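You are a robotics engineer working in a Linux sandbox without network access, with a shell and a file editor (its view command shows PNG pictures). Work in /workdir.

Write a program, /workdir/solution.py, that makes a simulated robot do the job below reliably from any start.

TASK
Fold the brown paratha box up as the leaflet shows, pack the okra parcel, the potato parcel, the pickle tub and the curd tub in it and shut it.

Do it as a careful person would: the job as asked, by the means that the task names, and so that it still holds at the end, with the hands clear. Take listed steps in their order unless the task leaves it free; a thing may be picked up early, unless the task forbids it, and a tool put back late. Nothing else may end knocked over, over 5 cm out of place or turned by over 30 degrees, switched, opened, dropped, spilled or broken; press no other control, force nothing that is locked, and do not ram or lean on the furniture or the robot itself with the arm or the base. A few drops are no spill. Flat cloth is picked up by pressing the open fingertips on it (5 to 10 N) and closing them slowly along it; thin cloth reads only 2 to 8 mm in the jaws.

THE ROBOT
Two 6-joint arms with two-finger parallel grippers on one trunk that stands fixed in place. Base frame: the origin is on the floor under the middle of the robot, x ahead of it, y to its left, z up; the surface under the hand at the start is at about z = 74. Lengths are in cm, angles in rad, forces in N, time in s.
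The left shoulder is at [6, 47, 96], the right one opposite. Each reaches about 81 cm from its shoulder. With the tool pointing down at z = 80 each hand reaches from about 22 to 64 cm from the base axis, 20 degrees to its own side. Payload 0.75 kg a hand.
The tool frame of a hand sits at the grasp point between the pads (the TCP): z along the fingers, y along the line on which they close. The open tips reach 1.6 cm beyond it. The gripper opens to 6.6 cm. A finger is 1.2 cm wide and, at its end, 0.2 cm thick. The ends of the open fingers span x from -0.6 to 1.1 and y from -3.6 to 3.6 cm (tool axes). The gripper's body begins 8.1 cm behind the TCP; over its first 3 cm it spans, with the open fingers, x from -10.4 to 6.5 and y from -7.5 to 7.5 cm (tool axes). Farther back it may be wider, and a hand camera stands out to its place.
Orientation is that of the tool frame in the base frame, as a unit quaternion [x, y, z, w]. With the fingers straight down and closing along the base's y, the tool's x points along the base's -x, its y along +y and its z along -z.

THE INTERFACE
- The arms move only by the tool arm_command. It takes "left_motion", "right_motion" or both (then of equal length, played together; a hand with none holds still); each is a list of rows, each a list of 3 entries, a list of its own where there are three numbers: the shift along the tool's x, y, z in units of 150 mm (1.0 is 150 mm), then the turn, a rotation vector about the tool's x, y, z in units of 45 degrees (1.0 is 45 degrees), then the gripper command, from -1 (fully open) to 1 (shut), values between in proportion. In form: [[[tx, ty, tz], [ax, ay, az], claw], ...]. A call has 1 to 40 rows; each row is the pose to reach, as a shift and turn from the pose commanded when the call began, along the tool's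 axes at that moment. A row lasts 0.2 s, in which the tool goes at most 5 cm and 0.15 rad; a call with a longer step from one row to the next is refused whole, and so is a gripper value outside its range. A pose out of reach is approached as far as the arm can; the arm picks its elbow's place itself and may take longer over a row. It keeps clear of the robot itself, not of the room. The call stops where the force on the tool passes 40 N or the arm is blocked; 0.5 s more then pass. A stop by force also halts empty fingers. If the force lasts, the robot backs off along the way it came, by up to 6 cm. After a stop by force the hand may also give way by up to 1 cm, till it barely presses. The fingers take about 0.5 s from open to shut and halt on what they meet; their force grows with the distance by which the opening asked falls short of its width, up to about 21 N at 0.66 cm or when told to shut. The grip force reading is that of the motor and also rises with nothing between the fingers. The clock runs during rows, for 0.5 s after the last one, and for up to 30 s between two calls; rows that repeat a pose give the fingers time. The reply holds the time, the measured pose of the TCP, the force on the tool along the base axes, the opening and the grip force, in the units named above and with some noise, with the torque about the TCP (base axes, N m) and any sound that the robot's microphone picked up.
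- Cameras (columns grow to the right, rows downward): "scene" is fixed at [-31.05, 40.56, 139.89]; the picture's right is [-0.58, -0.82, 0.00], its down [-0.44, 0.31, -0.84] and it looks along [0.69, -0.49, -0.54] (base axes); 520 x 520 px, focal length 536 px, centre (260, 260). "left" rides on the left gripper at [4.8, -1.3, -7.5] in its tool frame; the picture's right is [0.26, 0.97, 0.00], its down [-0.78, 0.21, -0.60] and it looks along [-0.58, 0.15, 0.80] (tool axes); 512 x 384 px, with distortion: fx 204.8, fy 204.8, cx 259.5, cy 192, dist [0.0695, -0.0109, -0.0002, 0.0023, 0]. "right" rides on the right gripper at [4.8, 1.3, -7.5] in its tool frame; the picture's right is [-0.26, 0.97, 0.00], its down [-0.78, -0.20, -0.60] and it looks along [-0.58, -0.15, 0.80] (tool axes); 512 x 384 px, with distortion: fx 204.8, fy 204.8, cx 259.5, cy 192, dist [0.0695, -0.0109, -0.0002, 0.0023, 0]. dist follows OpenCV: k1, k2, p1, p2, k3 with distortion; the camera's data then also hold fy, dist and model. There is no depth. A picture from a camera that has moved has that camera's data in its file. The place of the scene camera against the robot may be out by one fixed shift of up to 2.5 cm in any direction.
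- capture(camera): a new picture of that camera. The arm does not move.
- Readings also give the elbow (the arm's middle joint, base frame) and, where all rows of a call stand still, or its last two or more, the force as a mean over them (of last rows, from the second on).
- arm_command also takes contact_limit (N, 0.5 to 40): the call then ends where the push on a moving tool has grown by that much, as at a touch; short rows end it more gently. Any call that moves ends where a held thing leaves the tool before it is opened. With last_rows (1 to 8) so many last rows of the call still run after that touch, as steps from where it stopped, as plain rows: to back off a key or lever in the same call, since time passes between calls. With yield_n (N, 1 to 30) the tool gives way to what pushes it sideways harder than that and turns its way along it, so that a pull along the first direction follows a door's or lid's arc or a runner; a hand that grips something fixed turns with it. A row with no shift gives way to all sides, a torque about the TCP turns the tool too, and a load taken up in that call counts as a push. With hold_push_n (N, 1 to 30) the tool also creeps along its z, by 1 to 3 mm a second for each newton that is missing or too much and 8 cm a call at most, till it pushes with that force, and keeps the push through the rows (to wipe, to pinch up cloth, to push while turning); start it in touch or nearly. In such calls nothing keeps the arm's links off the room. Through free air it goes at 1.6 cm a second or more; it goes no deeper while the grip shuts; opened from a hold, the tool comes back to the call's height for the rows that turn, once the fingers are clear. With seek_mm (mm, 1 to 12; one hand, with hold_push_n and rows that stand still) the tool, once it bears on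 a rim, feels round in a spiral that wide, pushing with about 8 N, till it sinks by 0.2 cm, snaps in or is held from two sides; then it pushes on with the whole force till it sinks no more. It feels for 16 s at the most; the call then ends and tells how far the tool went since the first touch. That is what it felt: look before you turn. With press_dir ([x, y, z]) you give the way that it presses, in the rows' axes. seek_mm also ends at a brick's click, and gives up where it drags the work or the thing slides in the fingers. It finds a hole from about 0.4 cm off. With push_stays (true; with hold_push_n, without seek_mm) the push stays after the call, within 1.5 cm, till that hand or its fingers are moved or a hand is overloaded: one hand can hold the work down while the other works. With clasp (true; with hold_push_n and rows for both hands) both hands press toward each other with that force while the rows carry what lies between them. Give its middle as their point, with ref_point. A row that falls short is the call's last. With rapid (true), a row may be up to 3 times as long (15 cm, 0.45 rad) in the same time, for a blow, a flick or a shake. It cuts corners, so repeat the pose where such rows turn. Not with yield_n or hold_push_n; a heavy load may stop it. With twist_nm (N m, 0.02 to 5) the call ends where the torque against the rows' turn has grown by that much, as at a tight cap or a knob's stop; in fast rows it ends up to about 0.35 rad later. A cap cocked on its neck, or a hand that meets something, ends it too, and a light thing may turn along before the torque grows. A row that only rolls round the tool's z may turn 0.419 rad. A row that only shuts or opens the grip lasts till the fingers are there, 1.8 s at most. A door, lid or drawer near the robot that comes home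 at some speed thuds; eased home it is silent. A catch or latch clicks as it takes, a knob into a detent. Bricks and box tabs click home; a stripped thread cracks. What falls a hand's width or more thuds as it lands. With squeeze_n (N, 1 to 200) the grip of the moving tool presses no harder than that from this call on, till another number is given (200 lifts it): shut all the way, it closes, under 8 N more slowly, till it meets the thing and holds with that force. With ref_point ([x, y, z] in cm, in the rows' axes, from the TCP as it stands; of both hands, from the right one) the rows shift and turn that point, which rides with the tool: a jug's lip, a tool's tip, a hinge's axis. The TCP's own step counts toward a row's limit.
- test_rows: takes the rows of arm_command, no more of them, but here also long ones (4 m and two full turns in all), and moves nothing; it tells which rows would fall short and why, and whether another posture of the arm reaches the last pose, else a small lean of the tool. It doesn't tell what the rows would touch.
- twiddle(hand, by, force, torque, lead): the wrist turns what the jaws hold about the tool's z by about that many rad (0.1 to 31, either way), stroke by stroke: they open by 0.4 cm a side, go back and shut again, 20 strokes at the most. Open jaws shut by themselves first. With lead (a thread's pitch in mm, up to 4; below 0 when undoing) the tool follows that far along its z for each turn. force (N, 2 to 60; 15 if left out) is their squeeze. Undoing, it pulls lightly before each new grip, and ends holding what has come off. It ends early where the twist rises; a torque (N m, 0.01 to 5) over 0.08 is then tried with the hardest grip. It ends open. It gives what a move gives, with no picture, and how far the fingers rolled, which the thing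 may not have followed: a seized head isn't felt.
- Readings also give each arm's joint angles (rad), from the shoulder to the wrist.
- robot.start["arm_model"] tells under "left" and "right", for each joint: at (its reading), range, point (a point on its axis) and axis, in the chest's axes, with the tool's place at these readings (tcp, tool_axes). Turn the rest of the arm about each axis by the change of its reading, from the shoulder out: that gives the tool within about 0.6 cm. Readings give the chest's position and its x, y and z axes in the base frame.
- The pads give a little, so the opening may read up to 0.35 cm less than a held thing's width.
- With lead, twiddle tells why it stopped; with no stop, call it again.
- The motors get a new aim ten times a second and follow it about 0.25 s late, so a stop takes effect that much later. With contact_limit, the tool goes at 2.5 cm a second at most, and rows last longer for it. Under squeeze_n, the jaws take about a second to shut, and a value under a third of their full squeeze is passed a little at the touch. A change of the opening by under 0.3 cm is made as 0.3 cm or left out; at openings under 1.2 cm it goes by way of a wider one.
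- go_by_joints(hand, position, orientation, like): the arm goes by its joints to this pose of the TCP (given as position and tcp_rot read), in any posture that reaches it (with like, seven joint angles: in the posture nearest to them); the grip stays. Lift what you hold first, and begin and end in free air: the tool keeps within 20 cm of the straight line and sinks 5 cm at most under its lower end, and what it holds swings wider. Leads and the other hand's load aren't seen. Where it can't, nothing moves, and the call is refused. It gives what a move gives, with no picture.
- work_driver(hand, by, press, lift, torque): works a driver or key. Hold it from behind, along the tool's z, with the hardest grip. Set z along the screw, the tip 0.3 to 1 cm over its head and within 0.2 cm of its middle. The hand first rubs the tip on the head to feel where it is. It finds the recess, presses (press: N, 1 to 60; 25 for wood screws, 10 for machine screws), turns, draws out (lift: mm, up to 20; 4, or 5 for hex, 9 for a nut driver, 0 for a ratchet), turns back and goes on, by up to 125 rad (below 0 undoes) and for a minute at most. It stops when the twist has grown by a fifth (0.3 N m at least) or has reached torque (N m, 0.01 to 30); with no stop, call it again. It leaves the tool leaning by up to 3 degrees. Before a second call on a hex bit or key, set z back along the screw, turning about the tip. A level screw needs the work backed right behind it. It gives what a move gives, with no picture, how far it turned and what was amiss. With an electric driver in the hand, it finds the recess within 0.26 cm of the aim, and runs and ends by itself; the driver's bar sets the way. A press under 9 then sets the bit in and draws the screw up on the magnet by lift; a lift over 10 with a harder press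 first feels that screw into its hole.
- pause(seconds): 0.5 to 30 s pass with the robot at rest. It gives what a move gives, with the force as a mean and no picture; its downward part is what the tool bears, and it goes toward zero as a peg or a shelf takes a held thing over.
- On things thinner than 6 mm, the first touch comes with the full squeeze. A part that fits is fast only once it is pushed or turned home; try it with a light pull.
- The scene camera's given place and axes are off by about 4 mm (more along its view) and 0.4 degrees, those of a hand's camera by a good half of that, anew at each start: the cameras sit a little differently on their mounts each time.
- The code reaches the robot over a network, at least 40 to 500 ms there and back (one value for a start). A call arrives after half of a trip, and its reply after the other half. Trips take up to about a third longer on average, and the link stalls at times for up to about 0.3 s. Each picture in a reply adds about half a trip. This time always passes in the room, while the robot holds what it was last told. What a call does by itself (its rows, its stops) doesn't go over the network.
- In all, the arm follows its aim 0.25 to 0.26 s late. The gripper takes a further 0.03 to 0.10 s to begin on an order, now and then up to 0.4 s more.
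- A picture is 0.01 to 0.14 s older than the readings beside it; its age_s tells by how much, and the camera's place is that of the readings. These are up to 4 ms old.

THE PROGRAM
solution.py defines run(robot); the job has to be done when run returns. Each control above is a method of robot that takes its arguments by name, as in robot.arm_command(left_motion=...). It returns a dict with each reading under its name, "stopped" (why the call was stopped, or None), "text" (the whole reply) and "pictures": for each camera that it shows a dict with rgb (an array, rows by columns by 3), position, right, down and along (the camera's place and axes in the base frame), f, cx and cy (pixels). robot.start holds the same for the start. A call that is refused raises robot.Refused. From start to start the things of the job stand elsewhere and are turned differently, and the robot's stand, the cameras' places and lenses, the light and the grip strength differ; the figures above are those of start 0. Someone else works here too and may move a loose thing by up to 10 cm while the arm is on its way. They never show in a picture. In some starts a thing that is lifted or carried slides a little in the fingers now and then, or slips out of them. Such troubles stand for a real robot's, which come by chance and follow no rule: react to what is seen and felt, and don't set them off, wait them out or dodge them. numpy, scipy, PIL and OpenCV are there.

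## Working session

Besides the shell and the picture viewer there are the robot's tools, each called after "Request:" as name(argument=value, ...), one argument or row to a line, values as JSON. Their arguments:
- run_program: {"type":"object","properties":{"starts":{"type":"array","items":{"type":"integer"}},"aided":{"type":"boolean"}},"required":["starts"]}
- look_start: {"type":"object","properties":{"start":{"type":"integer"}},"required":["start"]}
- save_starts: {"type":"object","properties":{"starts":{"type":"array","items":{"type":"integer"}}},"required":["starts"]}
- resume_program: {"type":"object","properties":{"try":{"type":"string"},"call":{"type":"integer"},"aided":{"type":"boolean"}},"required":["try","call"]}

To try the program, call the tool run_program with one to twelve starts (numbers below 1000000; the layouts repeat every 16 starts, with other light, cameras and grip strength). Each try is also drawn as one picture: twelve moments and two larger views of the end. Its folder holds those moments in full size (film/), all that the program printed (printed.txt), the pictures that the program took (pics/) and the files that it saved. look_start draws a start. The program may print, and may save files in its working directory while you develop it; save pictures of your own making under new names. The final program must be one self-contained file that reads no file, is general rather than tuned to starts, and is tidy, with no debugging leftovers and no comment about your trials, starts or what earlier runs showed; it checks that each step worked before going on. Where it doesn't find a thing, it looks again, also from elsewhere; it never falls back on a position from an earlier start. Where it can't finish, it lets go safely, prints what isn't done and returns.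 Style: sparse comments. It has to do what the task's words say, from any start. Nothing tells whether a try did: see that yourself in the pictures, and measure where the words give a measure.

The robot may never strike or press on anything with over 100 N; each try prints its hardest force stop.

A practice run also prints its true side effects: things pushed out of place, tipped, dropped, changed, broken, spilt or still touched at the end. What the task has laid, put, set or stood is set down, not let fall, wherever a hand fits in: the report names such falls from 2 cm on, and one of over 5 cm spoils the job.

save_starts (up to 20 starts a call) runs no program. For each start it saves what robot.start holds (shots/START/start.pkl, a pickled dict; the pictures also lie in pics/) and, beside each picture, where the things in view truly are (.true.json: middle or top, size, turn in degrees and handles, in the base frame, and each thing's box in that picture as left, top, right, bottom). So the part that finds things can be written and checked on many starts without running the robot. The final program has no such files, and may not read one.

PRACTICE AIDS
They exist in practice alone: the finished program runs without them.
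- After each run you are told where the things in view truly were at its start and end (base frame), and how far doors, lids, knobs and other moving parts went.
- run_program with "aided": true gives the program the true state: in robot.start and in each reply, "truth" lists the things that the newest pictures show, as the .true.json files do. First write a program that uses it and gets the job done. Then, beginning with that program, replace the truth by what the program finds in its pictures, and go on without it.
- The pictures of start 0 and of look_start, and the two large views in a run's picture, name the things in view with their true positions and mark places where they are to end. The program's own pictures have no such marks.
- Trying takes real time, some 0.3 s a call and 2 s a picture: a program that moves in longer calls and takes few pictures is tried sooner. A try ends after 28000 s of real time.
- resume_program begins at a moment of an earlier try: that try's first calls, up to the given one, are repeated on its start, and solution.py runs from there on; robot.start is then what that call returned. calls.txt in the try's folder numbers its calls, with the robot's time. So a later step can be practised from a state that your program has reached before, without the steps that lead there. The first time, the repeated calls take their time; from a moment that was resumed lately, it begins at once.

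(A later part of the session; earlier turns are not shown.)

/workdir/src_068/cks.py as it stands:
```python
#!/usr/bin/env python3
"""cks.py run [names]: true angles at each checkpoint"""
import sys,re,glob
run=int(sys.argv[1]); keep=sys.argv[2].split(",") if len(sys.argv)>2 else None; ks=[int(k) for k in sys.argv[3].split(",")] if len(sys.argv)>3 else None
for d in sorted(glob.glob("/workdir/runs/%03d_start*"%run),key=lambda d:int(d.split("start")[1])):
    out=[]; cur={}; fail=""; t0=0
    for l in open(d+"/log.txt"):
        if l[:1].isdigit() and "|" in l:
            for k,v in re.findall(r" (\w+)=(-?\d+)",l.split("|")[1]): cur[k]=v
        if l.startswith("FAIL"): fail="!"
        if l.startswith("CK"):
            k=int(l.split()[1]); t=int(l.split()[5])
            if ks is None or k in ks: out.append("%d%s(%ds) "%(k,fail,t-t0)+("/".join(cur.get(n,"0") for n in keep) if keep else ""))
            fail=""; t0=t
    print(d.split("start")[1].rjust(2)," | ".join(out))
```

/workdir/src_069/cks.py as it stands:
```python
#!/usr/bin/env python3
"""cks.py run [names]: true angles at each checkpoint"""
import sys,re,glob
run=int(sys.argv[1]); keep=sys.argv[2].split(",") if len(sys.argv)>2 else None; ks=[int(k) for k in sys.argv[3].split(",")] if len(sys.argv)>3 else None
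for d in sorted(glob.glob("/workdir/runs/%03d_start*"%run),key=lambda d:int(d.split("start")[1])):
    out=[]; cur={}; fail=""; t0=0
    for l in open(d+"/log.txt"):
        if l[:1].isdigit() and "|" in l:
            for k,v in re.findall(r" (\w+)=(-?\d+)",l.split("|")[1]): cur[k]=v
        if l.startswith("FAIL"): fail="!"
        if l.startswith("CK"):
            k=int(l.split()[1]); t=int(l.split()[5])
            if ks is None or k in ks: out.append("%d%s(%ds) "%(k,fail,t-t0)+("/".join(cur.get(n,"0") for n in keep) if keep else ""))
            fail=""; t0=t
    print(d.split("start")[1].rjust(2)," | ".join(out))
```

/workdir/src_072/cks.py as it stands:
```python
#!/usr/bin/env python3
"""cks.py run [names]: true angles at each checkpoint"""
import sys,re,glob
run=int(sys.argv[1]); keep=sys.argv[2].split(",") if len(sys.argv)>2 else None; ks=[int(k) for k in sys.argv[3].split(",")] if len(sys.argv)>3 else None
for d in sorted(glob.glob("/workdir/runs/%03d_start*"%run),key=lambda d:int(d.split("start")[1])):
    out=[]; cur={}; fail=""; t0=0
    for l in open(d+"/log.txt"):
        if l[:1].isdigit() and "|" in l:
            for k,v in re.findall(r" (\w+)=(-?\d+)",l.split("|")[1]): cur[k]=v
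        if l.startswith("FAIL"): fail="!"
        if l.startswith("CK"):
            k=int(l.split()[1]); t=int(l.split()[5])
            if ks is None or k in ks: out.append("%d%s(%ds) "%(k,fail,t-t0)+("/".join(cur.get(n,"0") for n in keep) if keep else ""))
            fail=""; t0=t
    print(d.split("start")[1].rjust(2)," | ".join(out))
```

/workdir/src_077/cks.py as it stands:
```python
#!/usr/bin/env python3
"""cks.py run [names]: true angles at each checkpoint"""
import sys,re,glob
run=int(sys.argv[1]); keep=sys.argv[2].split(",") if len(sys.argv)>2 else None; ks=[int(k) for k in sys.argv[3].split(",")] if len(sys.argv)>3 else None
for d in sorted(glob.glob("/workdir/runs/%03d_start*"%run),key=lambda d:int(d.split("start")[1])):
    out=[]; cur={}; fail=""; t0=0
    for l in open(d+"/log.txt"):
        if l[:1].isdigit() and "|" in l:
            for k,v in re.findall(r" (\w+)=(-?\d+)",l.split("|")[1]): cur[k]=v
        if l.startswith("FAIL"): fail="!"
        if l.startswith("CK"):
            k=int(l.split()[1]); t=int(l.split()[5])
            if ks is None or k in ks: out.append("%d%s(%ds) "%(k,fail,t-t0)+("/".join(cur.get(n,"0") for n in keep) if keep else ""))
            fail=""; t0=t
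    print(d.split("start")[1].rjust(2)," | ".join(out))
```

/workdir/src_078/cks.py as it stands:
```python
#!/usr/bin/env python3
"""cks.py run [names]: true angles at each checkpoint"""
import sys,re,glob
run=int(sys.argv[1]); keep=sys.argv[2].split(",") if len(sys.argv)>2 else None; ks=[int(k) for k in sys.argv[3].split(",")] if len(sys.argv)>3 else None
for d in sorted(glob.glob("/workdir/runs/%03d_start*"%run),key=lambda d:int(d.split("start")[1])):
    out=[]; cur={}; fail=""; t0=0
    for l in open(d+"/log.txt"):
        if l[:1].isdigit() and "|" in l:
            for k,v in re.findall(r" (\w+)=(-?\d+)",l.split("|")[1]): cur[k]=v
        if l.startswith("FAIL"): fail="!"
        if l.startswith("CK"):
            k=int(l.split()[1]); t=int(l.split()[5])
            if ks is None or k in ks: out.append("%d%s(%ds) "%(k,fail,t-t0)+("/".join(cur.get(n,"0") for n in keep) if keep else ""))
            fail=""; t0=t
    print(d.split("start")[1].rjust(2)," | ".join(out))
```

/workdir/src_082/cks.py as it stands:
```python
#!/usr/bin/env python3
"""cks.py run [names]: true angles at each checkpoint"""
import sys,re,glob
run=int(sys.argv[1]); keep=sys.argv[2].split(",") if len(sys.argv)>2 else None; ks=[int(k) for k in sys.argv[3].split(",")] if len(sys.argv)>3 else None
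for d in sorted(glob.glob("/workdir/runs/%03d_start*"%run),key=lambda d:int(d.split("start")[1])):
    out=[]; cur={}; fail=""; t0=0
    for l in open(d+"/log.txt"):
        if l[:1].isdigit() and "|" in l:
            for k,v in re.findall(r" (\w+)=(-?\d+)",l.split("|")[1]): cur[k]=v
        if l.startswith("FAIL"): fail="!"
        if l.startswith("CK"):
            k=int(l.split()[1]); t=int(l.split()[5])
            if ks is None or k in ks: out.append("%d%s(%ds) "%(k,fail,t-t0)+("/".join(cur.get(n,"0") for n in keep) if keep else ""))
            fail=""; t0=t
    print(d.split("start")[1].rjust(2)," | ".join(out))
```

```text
truly, parts that move: brown paratha box front wall turns from 90 (shut) to 0 (open) degrees: -0 at the start, -1.1 to 90.5 on the way, 89.5 at the end; brown paratha box wall top turns from 90 (shut) to 0 (open) degrees: -0 at the start, -0.2 to 87.5 on the way, 84.9 at the end; brown paratha box left front ear turns from 90 (shut) to 0 (open) degrees: -0 at the start, -75.2 to 128.2 on the way, 89.6 at the end; brown paratha box inner wall turns from 90 (shut) to 0 (open) degrees: -0 at the start, -0.2 to 150.8 on the way, 94.3 at the end; brown paratha box left side turns from 90 (shut) to 0 (open) degrees: 0 at the start, 0 to 164.3 on the way, 89.7 at the end; brown paratha box right front ear turns from 90 (shut) to 0 (open) degrees: -0 at the start, -74.1 to 125.5 on the way, 89.6 at the end; brown paratha box right side turns from 90 (shut) to 0 (open) degrees: 0 at the start, 0 to 163.7 on the way, 89.4 at the end; brown paratha box back wall turns from 90 (shut) to 0 (open) degrees: -0 at the start, -0.9 to 90.5 on the way, 87.8 at the end

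start 145: the program ran to its end; ended at 1416 s after 875 calls; force stops 0; side effects: none; picture: runs/083_start145/film.png
truly, at the start (base frame, cm): brown paratha box middle [32.5, -30.1, 74.1], turned -174.0 degrees; okra parcel middle [46.1, 9.2, 75.6], turned 133.0 degrees; brown paratha box inside top [32.6, -30.2, 74.2], turned -174.0 degrees; potato parcel middle [41.4, 14.1, 75.6], turned 135.0 degrees; pickle tub middle [37.4, 0.5, 75.8], turned 134.0 degrees; curd tub middle [32.4, 5.7, 75.8], turned 134.0 degrees; brown paratha box front wall middle [31.2, -17.6, 74.1], turned to -0.0 degrees (shut 90.0, open 0.0); brown paratha box wall top middle [30.9, -14.8, 74.1], turned to -0.0 degrees (shut 90.0, open 0.0); brown paratha box left front ear middle [43.3, -16.3, 74.1], turned to -0.0 degrees (shut 90.0, open 0.0); brown paratha box inner wall middle [30.6, -12.0, 74.1], turned to -0.0 degrees (shut 90.0, open 0.0); brown paratha box left side middle [44.7, -28.8, 74.1], turned to 0.0 degrees (shut 90.0, open 0.0); brown paratha box right front ear middle [19.1, -18.8, 74.1], turned to -0.0 degrees (shut 90.0, open 0.0); brown paratha box right side middle [20.4, -31.4, 74.1], turned to 0.0 degrees (shut 90.0, open 0.0); order tray middle [40.3, 8.3, 74.6], turned 134.0 degrees; brown paratha box back wall middle [33.9, -42.6, 74.1], turned to -0.0 degrees (shut 90.0, open 0.0); brown paratha box left back ear middle [45.9, -41.3, 74.1], turned to 0.0 degrees (shut 90.0, open 0.0)
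truly, at the end (base frame, cm): brown paratha box inside top [33.6, -21.3, 74.2], turned -160.0 degrees; brown paratha box right back ear middle [30.5, -32.7, 76.7], turned to 89.6 degrees (shut 90.0, open 0.0); brown paratha box back wall middle [37.0, -30.6, 76.7], turned to 87.8 degrees (shut 90.0, open 0.0); okra tiffin tier middle [37.3, 62.5, 76.4], turned -90.0 degrees; brown paratha box right lid wing middle [25.1, -24.5, 77.1], turned to 94.4 degrees (shut 90.0, open 0.0); brown paratha box right side middle [24.5, -24.5, 76.7], turned to 89.3 degrees (shut 90.0, open 0.0); brown paratha box lid middle [33.7, -21.7, 79.1], turned to 93.1 degrees (shut 90.0, open 0.0); tiffin lid middle [49.6, 60.5, 75.3], turned -90.0 degrees; order tray middle [40.1, 8.2, 74.6], turned 134.0 degrees; leaflet middle [65.2, -33.4, 87.3], turned -88.0 degrees; tiffin handle middle [59.6, 58.5, 76.4], turned -90.0 degrees; brown paratha box left side middle [42.5, -17.8, 76.7], turned to 89.5 degrees (shut 90.0, open 0.0)
truly, parts that move: brown paratha box front wall turns from 90 (shut) to 0 (open) degrees: -0 at the start, -2.1 to 90.5 on the way, 89.5 at the end; brown paratha box wall top turns from 90 (shut) to 0 (open) degrees: -0 at the start, -0.6 to 88.1 on the way, 85.5 at the end; brown paratha box left front ear turns from 90 (shut) to 0 (open) degrees: -0 at the start, -80 to 130.5 on the way, 89.6 at the end; brown paratha box inner wall turns from 90 (shut) to 0 (open) degrees: -0 at the start, -0.1 to 150.3 on the way, 93.6 at the end; brown paratha box left side turns from 90 (shut) to 0 (open) degrees: 0 at the start, 0 to 165.4 on the way, 89.5 at the end; brown paratha box right front ear turns from 90 (shut) to 0 (open) degrees: -0 at the start, -74.9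 to 127.8 on the way, 89.6 at the end; brown paratha box right side turns from 90 (shut) to 0 (open) degrees: 0 at the start, 0 to 163.6 on the way, 89.3 at the end; brown paratha box back wall turns from 90 (shut) to 0 (open) degrees: -0 at the start, -1.2 to 90.5 on the way, 87.8 at the end

start 143: the program ran to its end; ended at 1686 s after 946 calls; force stops 1, the hardest at 40 N; side effects: none; picture: runs/083_start143/film.png
truly, at the start (base frame, cm): brown paratha box middle [35.1, -20.5, 74.1], turned -175.0 degrees; okra parcel middle [49.2, 15.7, 75.6], turned 96.0 degrees; brown paratha box inside top [35.1, -20.6, 74.2], turned -175.0 degrees; potato parcel middle [48.3, 22.5, 75.6], turned 98.0 degrees; pickle tub middle [37.0, 14.0, 75.8], turned 97.0 degrees; curd tub middle [36.1, 21.1, 75.8], turned 97.0 degrees; order tray middle [44.0, 18.5, 74.6], turned 97.0 degrees; brown paratha box right front ear middle [21.9, -8.9, 74.1], turned to -0.0 degrees (shut 90.0, open 0.0); brown paratha box front wall middle [34.1, -7.9, 74.1], turned to -0.0 degrees (shut 90.0, open 0.0); brown paratha box wall top middle [33.8, -5.1, 74.1], turned to -0.0 degrees (shut 90.0, open 0.0); brown paratha box inner wall middle [33.6, -2.3, 74.1], turned to -0.0 degrees (shut 90.0, open 0.0); brown paratha box right side middle [22.9, -21.5, 74.1], turned to 0.0 degrees (shut 90.0, open 0.0); brown paratha box left front ear middle [46.2, -6.9, 74.1], turned to -0.0 degrees (shut 90.0, open 0.0); brown paratha box left side middle [47.3, -19.5, 74.1], turned to 0.0 degrees (shut 90.0, open 0.0); brown paratha box right back ear middle [24.0, -33.9, 74.1], turned to 0.0 degrees (shut 90.0, open 0.0); brown paratha box back wall middle [36.1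, -33.0, 74.1], turned to -0.0 degrees (shut 90.0, open 0.0)
truly, at the end (base frame, cm): brown paratha box inside top [33.6, -20.4, 74.2], turned -162.0 degrees; brown paratha box right back ear middle [30.1, -31.7, 76.7], turned to 89.5 degrees (shut 90.0, open 0.0); brown paratha box back wall middle [36.7, -29.9, 76.7], turned to 87.8 degrees (shut 90.0, open 0.0); order tray middle [44.0, 18.5, 74.6], turned 97.0 degrees; brown paratha box right lid wing middle [25.0, -23.4, 77.0], turned to 96.1 degrees (shut 90.0, open 0.0); brown paratha box right side middle [24.4, -23.4, 76.7], turned to 89.4 degrees (shut 90.0, open 0.0); brown paratha box lid middle [33.7, -20.9, 79.1], turned to 93.3 degrees (shut 90.0, open 0.0)
truly, parts that move: brown paratha box right front ear turns from 90 (shut) to 0 (open) degrees: -0 at the start, -76.8 to 133.5 on the way, 89.6 at the end; brown paratha box front wall turns from 90 (shut) to 0 (open) degrees: -0 at the start, -2.9 to 90.5 on the way, 89.5 at the end; brown paratha box wall top turns from 90 (shut) to 0 (open) degrees: -0 at the start, -0.2 to 88.2 on the way, 85.5 at the end; brown paratha box inner wall turns from 90 (shut) to 0 (open) degrees: -0 at the start, -0.1 to 151.1 on the way, 93.6 at the end; brown paratha box right side turns from 90 (shut) to 0 (open) degrees: 0 at the start, 0 to 165 on the way, 89.4 at the end; brown paratha box left front ear turns from 90 (shut) to 0 (open) degrees: -0 at the start, -72.7 to 131.6 on the way, 89.6 at the end; brown paratha box left side turns from 90 (shut) to 0 (open) degrees: 0 at the start, 0 to 162.5 on the way, 89.4 at the end; brown paratha box right back ear turns from 90 (shut) to 0 (open) degrees: 0 at the start, -82 to 165 on the way, 89.5 at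 the end
```

```bash
cd /workdir/runs; for d in 083_start*; do echo "== ${d##*start}: $(grep -cE '^KICK' $d/log.txt) kicks; $(grep -E '^(FAIL|DROP)' $d/log.txt | cut -c1-120 | tr '\n' ';') balks $(grep -c '^BALK' $d/log.txt); roll: $(awk '/^CK 5/,/^CK 6/' $d/log.txt | grep -c PLAN) plans, $(awk '/^CK 5/,/^CK 6/' $d/log.txt | grep -c 'SEE.* l1') tries"; done; cd /workdir/src; ./cks.py 83 2>&1 | cut -c1-170
```

```text
== 115: 4 kicks; DROP 881 potato parcel 1.0 [ 33.3  -25.54  84.05]; balks 1; roll: 1 plans, 1 tries
== 129: 7 kicks; DROP 883 curd tub 0.6 [ 30.49 -11.04  84.02];FAIL 908 pack Trouble('the curd tub was not found'); balks 1; roll: 1 plans, 1 tries
== 130: 3 kicks;  balks 0; roll: 1 plans, 1 tries
== 131: 3 kicks;  balks 0; roll: 1 plans, 1 tries
== 135: 2 kicks; DROP 694 okra parcel 0 [48.42 14.67 81.65]; balks 0; roll: 1 plans, 1 tries
== 143: 5 kicks; DROP 833 potato parcel 0.3 [41.99 15.7  81.69]; balks 0; roll: 1 plans, 1 tries
== 145: 4 kicks; DROP 797 potato parcel 0.6 [33.35  2.01 84.31]; balks 0; roll: 1 plans, 1 tries
== 146: 6 kicks;  balks 0; roll: 1 plans, 1 tries
== 147: 11 kicks; DROP 1060 curd tub 1.0 [29.67 -6.31 84.54];FAIL 1084 pack Trouble('the curd tub was not found'); balks 1; roll: 1 plans, 1 tries
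== 151: 2 kicks; DROP 734 okra parcel 0 [27.9   0.02 81.9 ]; balks 0; roll: 1 plans, 1 tries
== 162: 6 kicks; DROP 782 okra parcel 0 [43.83  1.24 81.51]; balks 0; roll: 1 plans, 1 tries
== 163: 2 kicks; DROP 767 potato parcel 0 [44.4   2.93 81.8 ]; balks 0; roll: 1 plans, 1 tries
115 1(79s)  | 2(381s)  | 3(152s)  | 4(128s)  | 5(41s)  | 6(82s)  | 7(323s)  | 8(60s)  | 9(43s)  | 10(157s)  | 11(139s) 
129 1(72s)  | 2(296s)  | 3(146s)  | 4(132s)  | 5(59s)  | 6(103s)  | 7(376s)  | 8(70s)  | 9(42s)  | 10!(248s)  | 11(64s) 
130 1(82s)  | 2(287s)  | 3(133s)  | 4(108s)  | 5(46s)  | 6(98s)  | 7(331s)  | 8(64s)  | 9(44s)  | 10(198s)  | 11(60s) 
131 1(73s)  | 2(294s)  | 3(140s)  | 4(95s)  | 5(41s)  | 6(84s)  | 7(346s)  | 8(54s)  | 9(44s)  | 10(152s)  | 11(63s) 
135 1(85s)  | 2(312s)  | 3(131s)  | 4(121s)  | 5(51s)  | 6(101s)  | 7(339s)  | 8(64s)  | 9(44s)  | 10(234s)  | 11(66s) 
143 1(88s)  | 2(389s)  | 3(136s)  | 4(110s)  | 5(43s)  | 6(99s)  | 7(389s)  | 8(52s)  | 9(66s)  | 10(250s)  | 11(64s) 
145 1(65s)  | 2(324s)  | 3(120s)  | 4(97s)  | 5(39s)  | 6(87s)  | 7(344s)  | 8(56s)  | 9(44s)  | 10(179s)  | 11(61s) 
146 1(79s)  | 2(246s)  | 3(122s)  | 4(90s)  | 5(63s)  | 6(84s)  | 7(333s)  | 8(53s)  | 9(42s)  | 10(174s)  | 11(62s) 
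147 1(75s)  | 2(439s)  | 3(152s)  | 4(113s)  | 5(58s)  | 6(82s)  | 7(450s)  | 8(63s)  | 9(46s)  | 10!(210s)  | 11(56s) 
151 1(75s)  | 2(297s)  | 3(122s)  | 4(111s)  | 5(46s)  | 6(96s)  | 7(297s)  | 8(65s)  | 9(41s)  | 10(246s)  | 11(66s) 
162 1(81s)  | 2(336s)  | 3(123s)  | 4(96s)  | 5(38s)  | 6(94s)  | 7(404s)  | 8(57s)  | 9(41s)  | 10(220s)  | 11(66s) 
163 1(92s)  | 2(387s)  | 3(171s)  | 4(128s)  | 5(53s)  | 6(109s)  | 7(403s)  | 8(76s)  | 9(50s)  | 10(224s)  | 11(73s) 
```

```bash
cd /workdir/runs; for s in 147 129 115; do echo "== $s"; awk '/^DROP/,/^CK 10/' 083_start$s/log.txt | grep -E '^(DROP|ITEM|ROUTE|BRING|FAIL|BALK|KICK)|MOVED' | sed -E 's/^([0-9]+) t[0-9.]+ .* (MOVED.*)/\1 \2/' | cut -c1-150 | head -32; done
```

```text
== 147
DROP 1060 curd tub 1.0 [29.67 -6.31 84.54]
1061 MOVED curd tub [33.3, -10.8, 75.4] y23 t180
BRING 1062 curd tub False 0.0
FAIL 1084 pack Trouble('the curd tub was not found')
BALK 1084 ['  File "solution.py", line 2028, in fetch', '    self.find(item)', '    ~~~~~~~~~^^^^^^', '  File "solution.py", line 1993, in find']
== 129
DROP 883 curd tub 0.6 [ 30.49 -11.04  84.02]
884 MOVED curd tub [27.9, -10.8, 76.3] y147 t78
BRING 885 curd tub False 0.0
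FAIL 908 pack Trouble('the curd tub was not found')
BALK 908 ['  File "solution.py", line 2028, in fetch', '    self.find(item)', '    ~~~~~~~~~^^^^^^', '  File "solution.py", line 1993, in find']
== 115
DROP 881 potato parcel 1.0 [ 33.3  -25.54  84.05]
882 MOVED potato parcel [32.2, -25.7, 75.4] y109 t0
BRING 883 potato parcel False 0.0
ITEM 888 potato parcel True 0.88 [32.2, -25.7, 75.4] err [ 0.04 -0.33  0.  ] 0
ITEM 891 curd tub True 0.81 [38.3, 15.9, 75.8] err [ 0.85 -0.95  0.  ] 
ITEM 893 pickle tub True 0.90 [31.8, 12.9, 75.8] err [ 0.35 -0.9   0.  ] 
ITEM 893 curd tub True 0.82 [38.3, 15.9, 75.8] err [ 0.35 -0.9   0.  ] 
ROUTE 893 pickle tub right (24, 0) [ 32.15  12.    74.4  354.03] [ 34.19 -19.36  74.2  169.71]
ITEM 896 pickle tub True 0.88 [31.8, 12.9, 75.8] err [ 0.1  -0.25  0.  ] 
901 MOVED pickle tub [31.8, 13.0, 82.7] y24 t0
902 MOVED pickle tub [34.2, -19.3, 79.7] y-160 t0
903 MOVED pickle tub [34.3, -19.3, 78.6] y-160 t0
904 MOVED pickle tub [34.6, -19.6, 76.7] y-158 t1
BRING 904 pickle tub True 4.9
905 MOVED pickle tub [34.6, -19.6, 75.6] y-157 t0
ITEM 907 pickle tub True 0.92 [34.5, -19.5, 75.6] err [-0.06 -0.46  0.  ] 
ROUTE 907 curd tub left (0, 0) [38.65 15.   74.4  54.  ] [30. -6. 74. 30.]
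ITEM 910 curd tub True 0.68 [38.3, 15.9, 75.8] err [ 0.6 -0.9  0. ] 
915 MOVED curd tub [38.2, 15.9, 80.0] y24 t0
916 MOVED curd tub [29.2, -5.4, 79.2] y0 t1
917 MOVED curd tub [29.2, -5.4, 78.3] y0 t1
918 MOVED curd tub [29.6, -5.7, 78.6] y0 t1
919 MOVED curd tub [29.6, -5.5, 75.5] y0 t1
BRING 919 curd tub True 4.9
ITEM 922 curd tub True 0.65 [29.6, -5.5, 75.4] err [ 0.05 -0.6   0.  ] 
ROUTE 922 curd tub right (0, 0) [ 29.65  -6.1   74.   150.01] [ 27.22 -21.85  74.2  169.71]
ITEM 925 curd tub True 0.65 [29.6, -5.5, 75.4] err [-0.05 -0.35  0.  ] 
930 MOVED curd tub [29.5, -5.5, 82.8] y0 t0
931 MOVED curd tub [27.5, -21.5, 79.9] y20 t0
932 MOVED curd tub [27.4, -21.6, 79.0] y20 t0
933 MOVED curd tub [27.3, -21.6, 78.7] y20 t0
934 MOVED curd tub [27.3, -21.4, 75.6] y20 t0
```

```bash
cd /workdir/src; cat mk.sh; ./mk.sh kin.py rig.py see.py eyes.py room.py shop.py works.py items.py pack.py job.py main.py; wc /workdir/solution.py; diff /workdir/final_081.py /workdir/solution.py
```

```text
#!/bin/bash
cd /workdir/src; cat "$@" > ../solution.py; python3 -m py_compile ../solution.py
  2139  13203 107255 /workdir/solution.py
848c848
<     """A hand was stopped on its way."""
---
>     """A hand was stopped on its way, or does not reach."""
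1162c1162
<         raise Trouble("there is no place for the box at which the hands reach to " + work.title)
---
>         raise Balked
1432c1432
<     options = list(itertools.product((-25, -15, -33), (12, 0, 22)))
---
>     options = list(itertools.product(((-25, -25), (-15, -15), (-33, -33), (-15, -33)), (-1.5, -3.5), (12, 0, 22)))
1437c1437,1438
<         return self.handicap[option] + abs(option[0] + 25) / 12 + abs(option[1] - 12) / 25
---
>         (first, last), spot, hold_skew = option
>         return self.handicap[option] + abs(last + 25) / 12 + (first - last) / 45 + abs(spot + 1.5) / 5 + abs(hold_skew - 12) / 25
1440,1441c1441,1448
<     def creases(card, skew, hold_skew):
<         return Crease(card, (-1.5, 9.95), (0, 1), -1, skew), Crease(card, (1.5, -7.5), (1, 0), -1, hold_skew), Crease(card, (7, 9.6), (1, 0), -1)
---
>     def wall(card, skews, spot, angle=0):
>         """The crease of the front wall; the hand may slant further along it while the inner wall comes down."""
>         return Crease(card, (spot, 9.95), (0, 1), -1, np.interp(angle, (40, 90), skews))
> 
>     @staticmethod
>     def rests(card, hold_skew):
>         """Where the right hand presses: on the floor and on the top of the wall."""
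>         return Crease(card, (1.5, -7.5), (1, 0), -1, hold_skew), Crease(card, (7, 9.6), (1, 0), -1)
1462,1463c1469,1470
<     def poses(self, card, *option):
<         k, hold, top = self.creases(card, *option)
---
>     def poses(self, card, skews, spot, hold_skew):
>         k, (hold, top) = self.wall(card, skews, spot), self.rests(card, hold_skew)
1465c1472,1473
<         left += [self.rolling(k, angle) for angle in (-15, 40, 90)] + [self.pinching(k)]
---
>         left += [self.rolling(self.wall(card, skews, spot, angle), angle) for angle in (-15, 40, 90)]
>         left += [self.pinching(self.wall(card, skews, spot, 90))]
1480c1488
<     def do(self, *option):
---
>     def do(self, skews, spot, hold_skew):
1482c1490
<         _, hold, _ = self.creases(card, *option)
---
>         hold, _ = self.rests(card, hold_skew)
1489c1497
<         k, _, top = self.creases(card, *option)
---
>         k, (_, top) = self.wall(card, skews, spot), self.rests(card, hold_skew)
1499,1500c1507,1508
<             self.follow([self.rolling(k, angle) for angle in angles], (k.out,), push=-3 * UP)
<         card["wall top"] = 28
---
>             self.follow([self.rolling(self.wall(card, skews, spot, angle), angle) for angle in angles], (k.out,), push=-3 * UP)
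>         k, card["wall top"] = self.wall(card, skews, spot, 90), 28
```

```bash
cd /workdir; grep -n -i -E "dbg|debug|truth|open\(|imwrite|pickle|np\.save|np\.load|upset|trial|start [0-9]|TODO" solution.py | head -30; python3 -m pyflakes solution.py 2>&1 | head; grep -c "#" solution.py; grep -n "#" solution.py | head -60
```

```text
548:            trial = state + angle * np.eye(len(state))[5]
551:                rays = self.placed(k, corners, trial) - eye
556:                trial[:2] += (vec(i, j) + half - size) * cell
557:                best = top, trial
582:        trials = np.tile(state, (len(range(low, high + 1, 4)) + 1, 1))
583:        trials[1:, self.index(name)] = np.radians(range(low, high + 1, 4))
584:        return max(trials, key=lambda trial: self.merit(views, trial))
1720:class Pickle(Tub):
1752:            Pickle("pickle tub", (3.7, 5.5, 0)), Curd("curd tub", (-3.7, 5.5, 0))]
python3.13: No module named pyflakes
1
1760:    shapes = [{}, {"back wall": 90, "lid": 20}, {"front wall": 0}]  # the last stands for the box sliding forward
```

Request:
run_program(
  starts=[200,201,202,203,204,205,206,207,208,209,210,211],
  aided=false,
)

```text
start 200: the program ran to its end; ended at 1889 s after 959 calls; force stops 0; side effects: none; picture: runs/084_start200/film.png
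truly, at the start (base frame, cm): brown paratha box middle [42.5, -11.5, 74.1], turned 164.0 degrees; okra parcel middle [57.1, 20.8, 75.7], turned 146.0 degrees; brown paratha box inside top [42.5, -11.6, 74.2], turned 164.0 degrees; potato parcel middle [51.4, 24.6, 75.7], turned 148.0 degrees; pickle tub middle [50.6, 10.4, 76.0], turned 147.0 degrees; curd tub middle [44.6, 14.4, 76.0], turned 147.0 degrees; order tray middle [51.7, 18.7, 74.8], turned 147.0 degrees; brown paratha box right side middle [30.7, -8.2, 74.1], turned to 0.0 degrees (shut 90.0, open 0.0); brown paratha box right back ear middle [27.4, -20.3, 74.1], turned to 0.0 degrees (shut 90.0, open 0.0); brown paratha box right front ear middle [34.2, 3.9, 74.1], turned to -0.0 degrees (shut 90.0, open 0.0); brown paratha box back wall middle [39.1, -23.6, 74.1], turned to 0.0 degrees (shut 90.0, open 0.0); brown paratha box inner wall middle [47.4, 6.0, 74.1], turned to -0.0 degrees (shut 90.0, open 0.0); brown paratha box front wall middle [45.9, 0.6, 74.1], turned to -0.0 degrees (shut 90.0, open 0.0); brown paratha box wall top middle [46.6, 3.3, 74.1], turned to -0.0 degrees (shut 90.0, open 0.0); brown paratha box right lid wing middle [24.8, -32.7, 74.1], turned to 0.0 degrees (shut 90.0, open 0.0); brown paratha box left side middle [54.3, -14.8, 74.1], turned to 0.0 degrees (shut 90.0, open 0.0)
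truly, at the end (base frame, cm): brown paratha box middle [33.9, -23.2, 74.1], turned -161.0 degrees; brown paratha box inside top [34.0, -23.3, 74.2], turned -161.0 degrees; brown paratha box right back ear middle [30.7, -34.6, 76.7], turned to 89.5 degrees (shut 90.0, open 0.0); brown paratha box back wall middle [37.2, -32.7, 76.7], turned to 87.8 degrees (shut 90.0, open 0.0); brown paratha box right lid wing middle [25.6, -26.3, 77.1], turned to 98.7 degrees (shut 90.0, open 0.0); brown paratha box right side middle [24.8, -26.3, 76.7], turned to 89.3 degrees (shut 90.0, open 0.0); brown paratha box lid middle [34.1, -23.7, 79.2], turned to 92.8 degrees (shut 90.0, open 0.0); order tray middle [50.6, 18.7, 74.6], turned 143.0 degrees; brown paratha box left side middle [43.0, -20.0, 76.7], turned to 89.5 degrees (shut 90.0, open 0.0); okra tiffin tier middle [47.3, 67.5, 76.4], turned -90.0 degrees; brown paratha box wall top middle [30.7, -14.0, 79.3], turned to 85.1 degrees (shut 90.0, open 0.0)
truly, parts that move: brown paratha box right side turns from 90 (shut) to 0 (open) degrees: 0 at the start, 0 to 164.2 on the way, 89.3 at the end; brown paratha box right back ear turns from 90 (shut) to 0 (open) degrees: 0 at the start, -81.2 to 172 on the way, 89.5 at the end; brown paratha box right front ear turns from 90 (shut) to 0 (open) degrees: -0 at the start, -75.7 to 131.2 on the way, 89.6 at the end; brown paratha box back wall turns from 90 (shut) to 0 (open) degrees: 0 at the start, -1.6 to 90.5 on the way, 87.8 at the end; brown paratha box inner wall turns from 90 (shut) to 0 (open) degrees: -0 at the start, -0.2 to 153.7 on the way, 94.1 at the end; brown paratha box front wall turns from 90 (shut) to 0 (open) degrees: -0 at the start, -1.1 to 90.5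 on the way, 89.5 at the end; brown paratha box wall top turns from 90 (shut) to 0 (open) degrees: -0 at the start, -0.1 to 87.7 on the way, 85.1 at the end; brown paratha box right lid wing turns from 90 (shut) to 0 (open) degrees: 0 at the start, 0 to 169.8 on the way, 98.7 at the end
The box is folded, packed and shut.

start 201: the program ran to its end; ended at 1622 s after 988 calls; force stops 1, the hardest at 40 N; side effects: none; picture: runs/084_start201/film.png
truly, at the start (base frame, cm): brown paratha box middle [27.0, -28.3, 74.1], turned 167.0 degrees; okra parcel middle [51.3, 7.6, 75.6], turned 110.0 degrees; brown paratha box inside top [27.0, -28.4, 74.2], turned 167.0 degrees; potato parcel middle [48.8, 13.9, 75.6], turned 112.0 degrees; pickle tub middle [39.9, 2.9, 75.8], turned 111.0 degrees; curd tub middle [37.3, 9.6, 75.8], turned 111.0 degrees; order tray middle [45.6, 9.0, 74.6], turned 111.0 degrees; brown paratha box left side middle [38.9, -31.1, 74.1], turned to 0.0 degrees (shut 90.0, open 0.0); leaflet middle [64.8, -31.6, 87.3], turned -88.0 degrees; brown paratha box left front ear middle [41.8, -18.8, 74.1], turned to -0.0 degrees (shut 90.0, open 0.0); brown paratha box inner wall middle [31.2, -10.6, 74.1], turned to -0.0 degrees (shut 90.0, open 0.0); brown paratha box wall top middle [30.6, -13.3, 74.1], turned to -0.0 degrees (shut 90.0, open 0.0); brown paratha box left back ear middle [35.9, -43.3, 74.1], turned to 0.0 degrees (shut 90.0, open 0.0); brown paratha box front wall middle [29.9, -16.1, 74.1], turned to -0.0 degrees (shut 90.0, open 0.0); brown paratha box back wall middle [24.1, -40.5, 74.1], turned to -0.0 degrees (shut 90.0, open 0.0); brown paratha box left lid wing middle [32.2, -55.4, 74.1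], turned to 0.0 degrees (shut 90.0, open 0.0)
truly, at the end (base frame, cm): brown paratha box middle [34.8, -25.3, 74.1], turned -160.0 degrees; brown paratha box inside top [34.8, -25.5, 74.2], turned -160.0 degrees; brown paratha box right back ear middle [31.7, -36.8, 76.7], turned to 89.5 degrees (shut 90.0, open 0.0); brown paratha box back wall middle [38.2, -34.8, 76.7], turned to 87.7 degrees (shut 90.0, open 0.0); brown paratha box right lid wing middle [26.4, -28.6, 77.2], turned to 97.7 degrees (shut 90.0, open 0.0); brown paratha box right side middle [25.7, -28.6, 76.7], turned to 89.2 degrees (shut 90.0, open 0.0); brown paratha box lid middle [35.0, -25.9, 79.3], turned to 92.3 degrees (shut 90.0, open 0.0); brown paratha box left side middle [43.9, -22.1, 76.7], turned to 89.2 degrees (shut 90.0, open 0.0); brown paratha box wall top middle [31.5, -16.2, 79.3], turned to 86.7 degrees (shut 90.0, open 0.0); brown paratha box lid flap middle [31.7, -16.8, 77.1], turned to 87.5 degrees (shut 90.0, open 0.0); brown paratha box front wall middle [31.4, -16.0, 76.7], turned to 89.5 degrees (shut 90.0, open 0.0); order tray middle [45.6, 9.0, 74.6], turned 111.0 degrees; leaflet middle [64.8, -31.6, 87.3], turned -88.0 degrees
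truly, parts that move: brown paratha box left side turns from 90 (shut) to 0 (open) degrees: 0 at the start, 0 to 164.1 on the way, 89.2 at the end; brown paratha box left front ear turns from 90 (shut) to 0 (open) degrees: -0 at the start, -75.2 to 134.4 on the way, 89.6 at the end; brown paratha box inner wall turns from 90 (shut) to 0 (open) degrees: -0 at the start, -0.1 to 148.4 on the way, 92.5 at the end; brown paratha box wall top turns from 90 (shut) to 0 (open) degrees: -0 at the start, -1.2 to 89.2 on the way, 86.7 at the end; brown paratha box left back ear turns from 90 (shut) to 0 (open) degrees: 0 at the start, -80.8 to 172 on the way, 89.5 at the end; brown paratha box front wall turns from 90 (shut) to 0 (open) degrees: -0 at the start, -2 to 90.5 on the way, 89.5 at the end; brown paratha box back wall turns from 90 (shut) to 0 (open) degrees: -0 at the start, -1.2 to 87.7 on the way, 87.7 at the end; brown paratha box left lid wing turns from 90 (shut) to 0 (open) degrees: 0 at the start, 0 to 172 on the way, 98.9 at the end
The box is folded, packed and shut.

start 202: the program ran to its end; ended at 1361 s after 901 calls; force stops 0; side effects: none; picture: runs/084_start202/film.png
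truly, at the start (base frame, cm): brown paratha box middle [33.1, -27.6, 74.1], turned 152.0 degrees; okra parcel middle [41.5, 15.8, 75.6], turned -102.0 degrees; brown paratha box inside top [33.1, -27.7, 74.2], turned 152.0 degrees; potato parcel middle [40.1, 9.2, 75.6], turned -100.0 degrees; pickle tub middle [53.6, 13.6, 75.8], turned -101.0 degrees; curd tub middle [52.1, 6.5, 75.8], turned -101.0 degrees; order tray middle [45.5, 11.6, 74.6], turned -101.0 degrees; brown paratha box right front ear middle [28.3, -10.7, 74.1], turned to -0.0 degrees (shut 90.0, open 0.0); brown paratha box front wall middle [39.0, -16.5, 74.1], turned to -0.0 degrees (shut 90.0, open 0.0); brown paratha box wall top middle [40.4, -14.0, 74.1], turned to -0.0 degrees (shut 90.0, open 0.0); brown paratha box inner wall middle [41.7, -11.5, 74.1], turned to -0.0 degrees (shut 90.0, open 0.0); brown paratha box right side middle [22.4, -21.9, 74.1], turned to 0.0 degrees (shut 90.0, open 0.0); brown paratha box left front ear middle [49.8, -22.1, 74.1], turned to -0.0 degrees (shut 90.0, open 0.0); brown paratha box left side middle [43.9, -33.3, 74.1], turned to 0.0 degrees (shut 90.0, open 0.0); brown paratha box right back ear middle [16.5, -32.9, 74.1], turned to 0.0 degrees (shut 90.0, open 0.0); brown paratha box back wall middle [27.3, -38.7, 74.1], turned to -0.0 degrees (shut 90.0, open 0.0)
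truly, at the end (base frame, cm): brown paratha box inside top [33.0, -19.9, 74.2], turned -164.0 degrees; brown paratha box back wall middle [35.6, -29.5, 76.7], turned to 87.8 degrees (shut 90.0, open 0.0); okra tiffin tier middle [37.3, 62.5, 76.4], turned -90.0 degrees; brown paratha box right lid wing middle [24.3, -22.4, 77.0], turned to 95.1 degrees (shut 90.0, open 0.0); brown paratha box lid middle [33.1, -20.3, 79.1], turned to 93.2 degrees (shut 90.0, open 0.0); brown paratha box right side middle [23.7, -22.3, 76.7], turned to 89.3 degrees (shut 90.0, open 0.0); tiffin lid middle [49.6, 60.5, 75.3], turned -90.0 degrees; order tray middle [45.5, 11.6, 74.6], turned -101.0 degrees; leaflet middle [64.9, -34.0, 87.3], turned -104.0 degrees; tiffin handle middle [59.6, 58.5, 76.4], turned -90.0 degrees; brown paratha box left side middle [42.2, -17.2, 76.7], turned to 89.4 degrees (shut 90.0, open 0.0)
truly, parts that move: brown paratha box right front ear turns from 90 (shut) to 0 (open) degrees: -0 at the start, -77.6 to 128 on the way, 89.6 at the end; brown paratha box front wall turns from 90 (shut) to 0 (open) degrees: -0 at the start, -2.3 to 90.5 on the way, 89.5 at the end; brown paratha box wall top turns from 90 (shut) to 0 (open) degrees: -0 at the start, -0.2 to 88.6 on the way, 86.3 at the end; brown paratha box inner wall turns from 90 (shut) to 0 (open) degrees: -0 at the start, -0.2 to 147.4 on the way, 92.9 at the end; brown paratha box right side turns from 90 (shut) to 0 (open) degrees: 0 at the start, 0 to 164.4 on the way, 89.3 at the end; brown paratha box left front ear turns from 90 (shut) to 0 (open) degrees: -0 at the start, -72.9 to 128.2 on the way, 89.6 at the end; brown paratha box left side turns from 90 (shut) to 0 (open) degrees: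 0 at the start, 0 to 162.7 on the way, 89.4 at the end; brown paratha box right back ear turns from 90 (shut) to 0 (open) degrees: 0 at the start, -81.9 to 172 on the way, 89.5 at the end
The box is folded, packed and shut.

start 203: the program ran to its end; ended at 1435 s after 899 calls; force stops 0; side effects: none; picture: runs/084_start203/film.png
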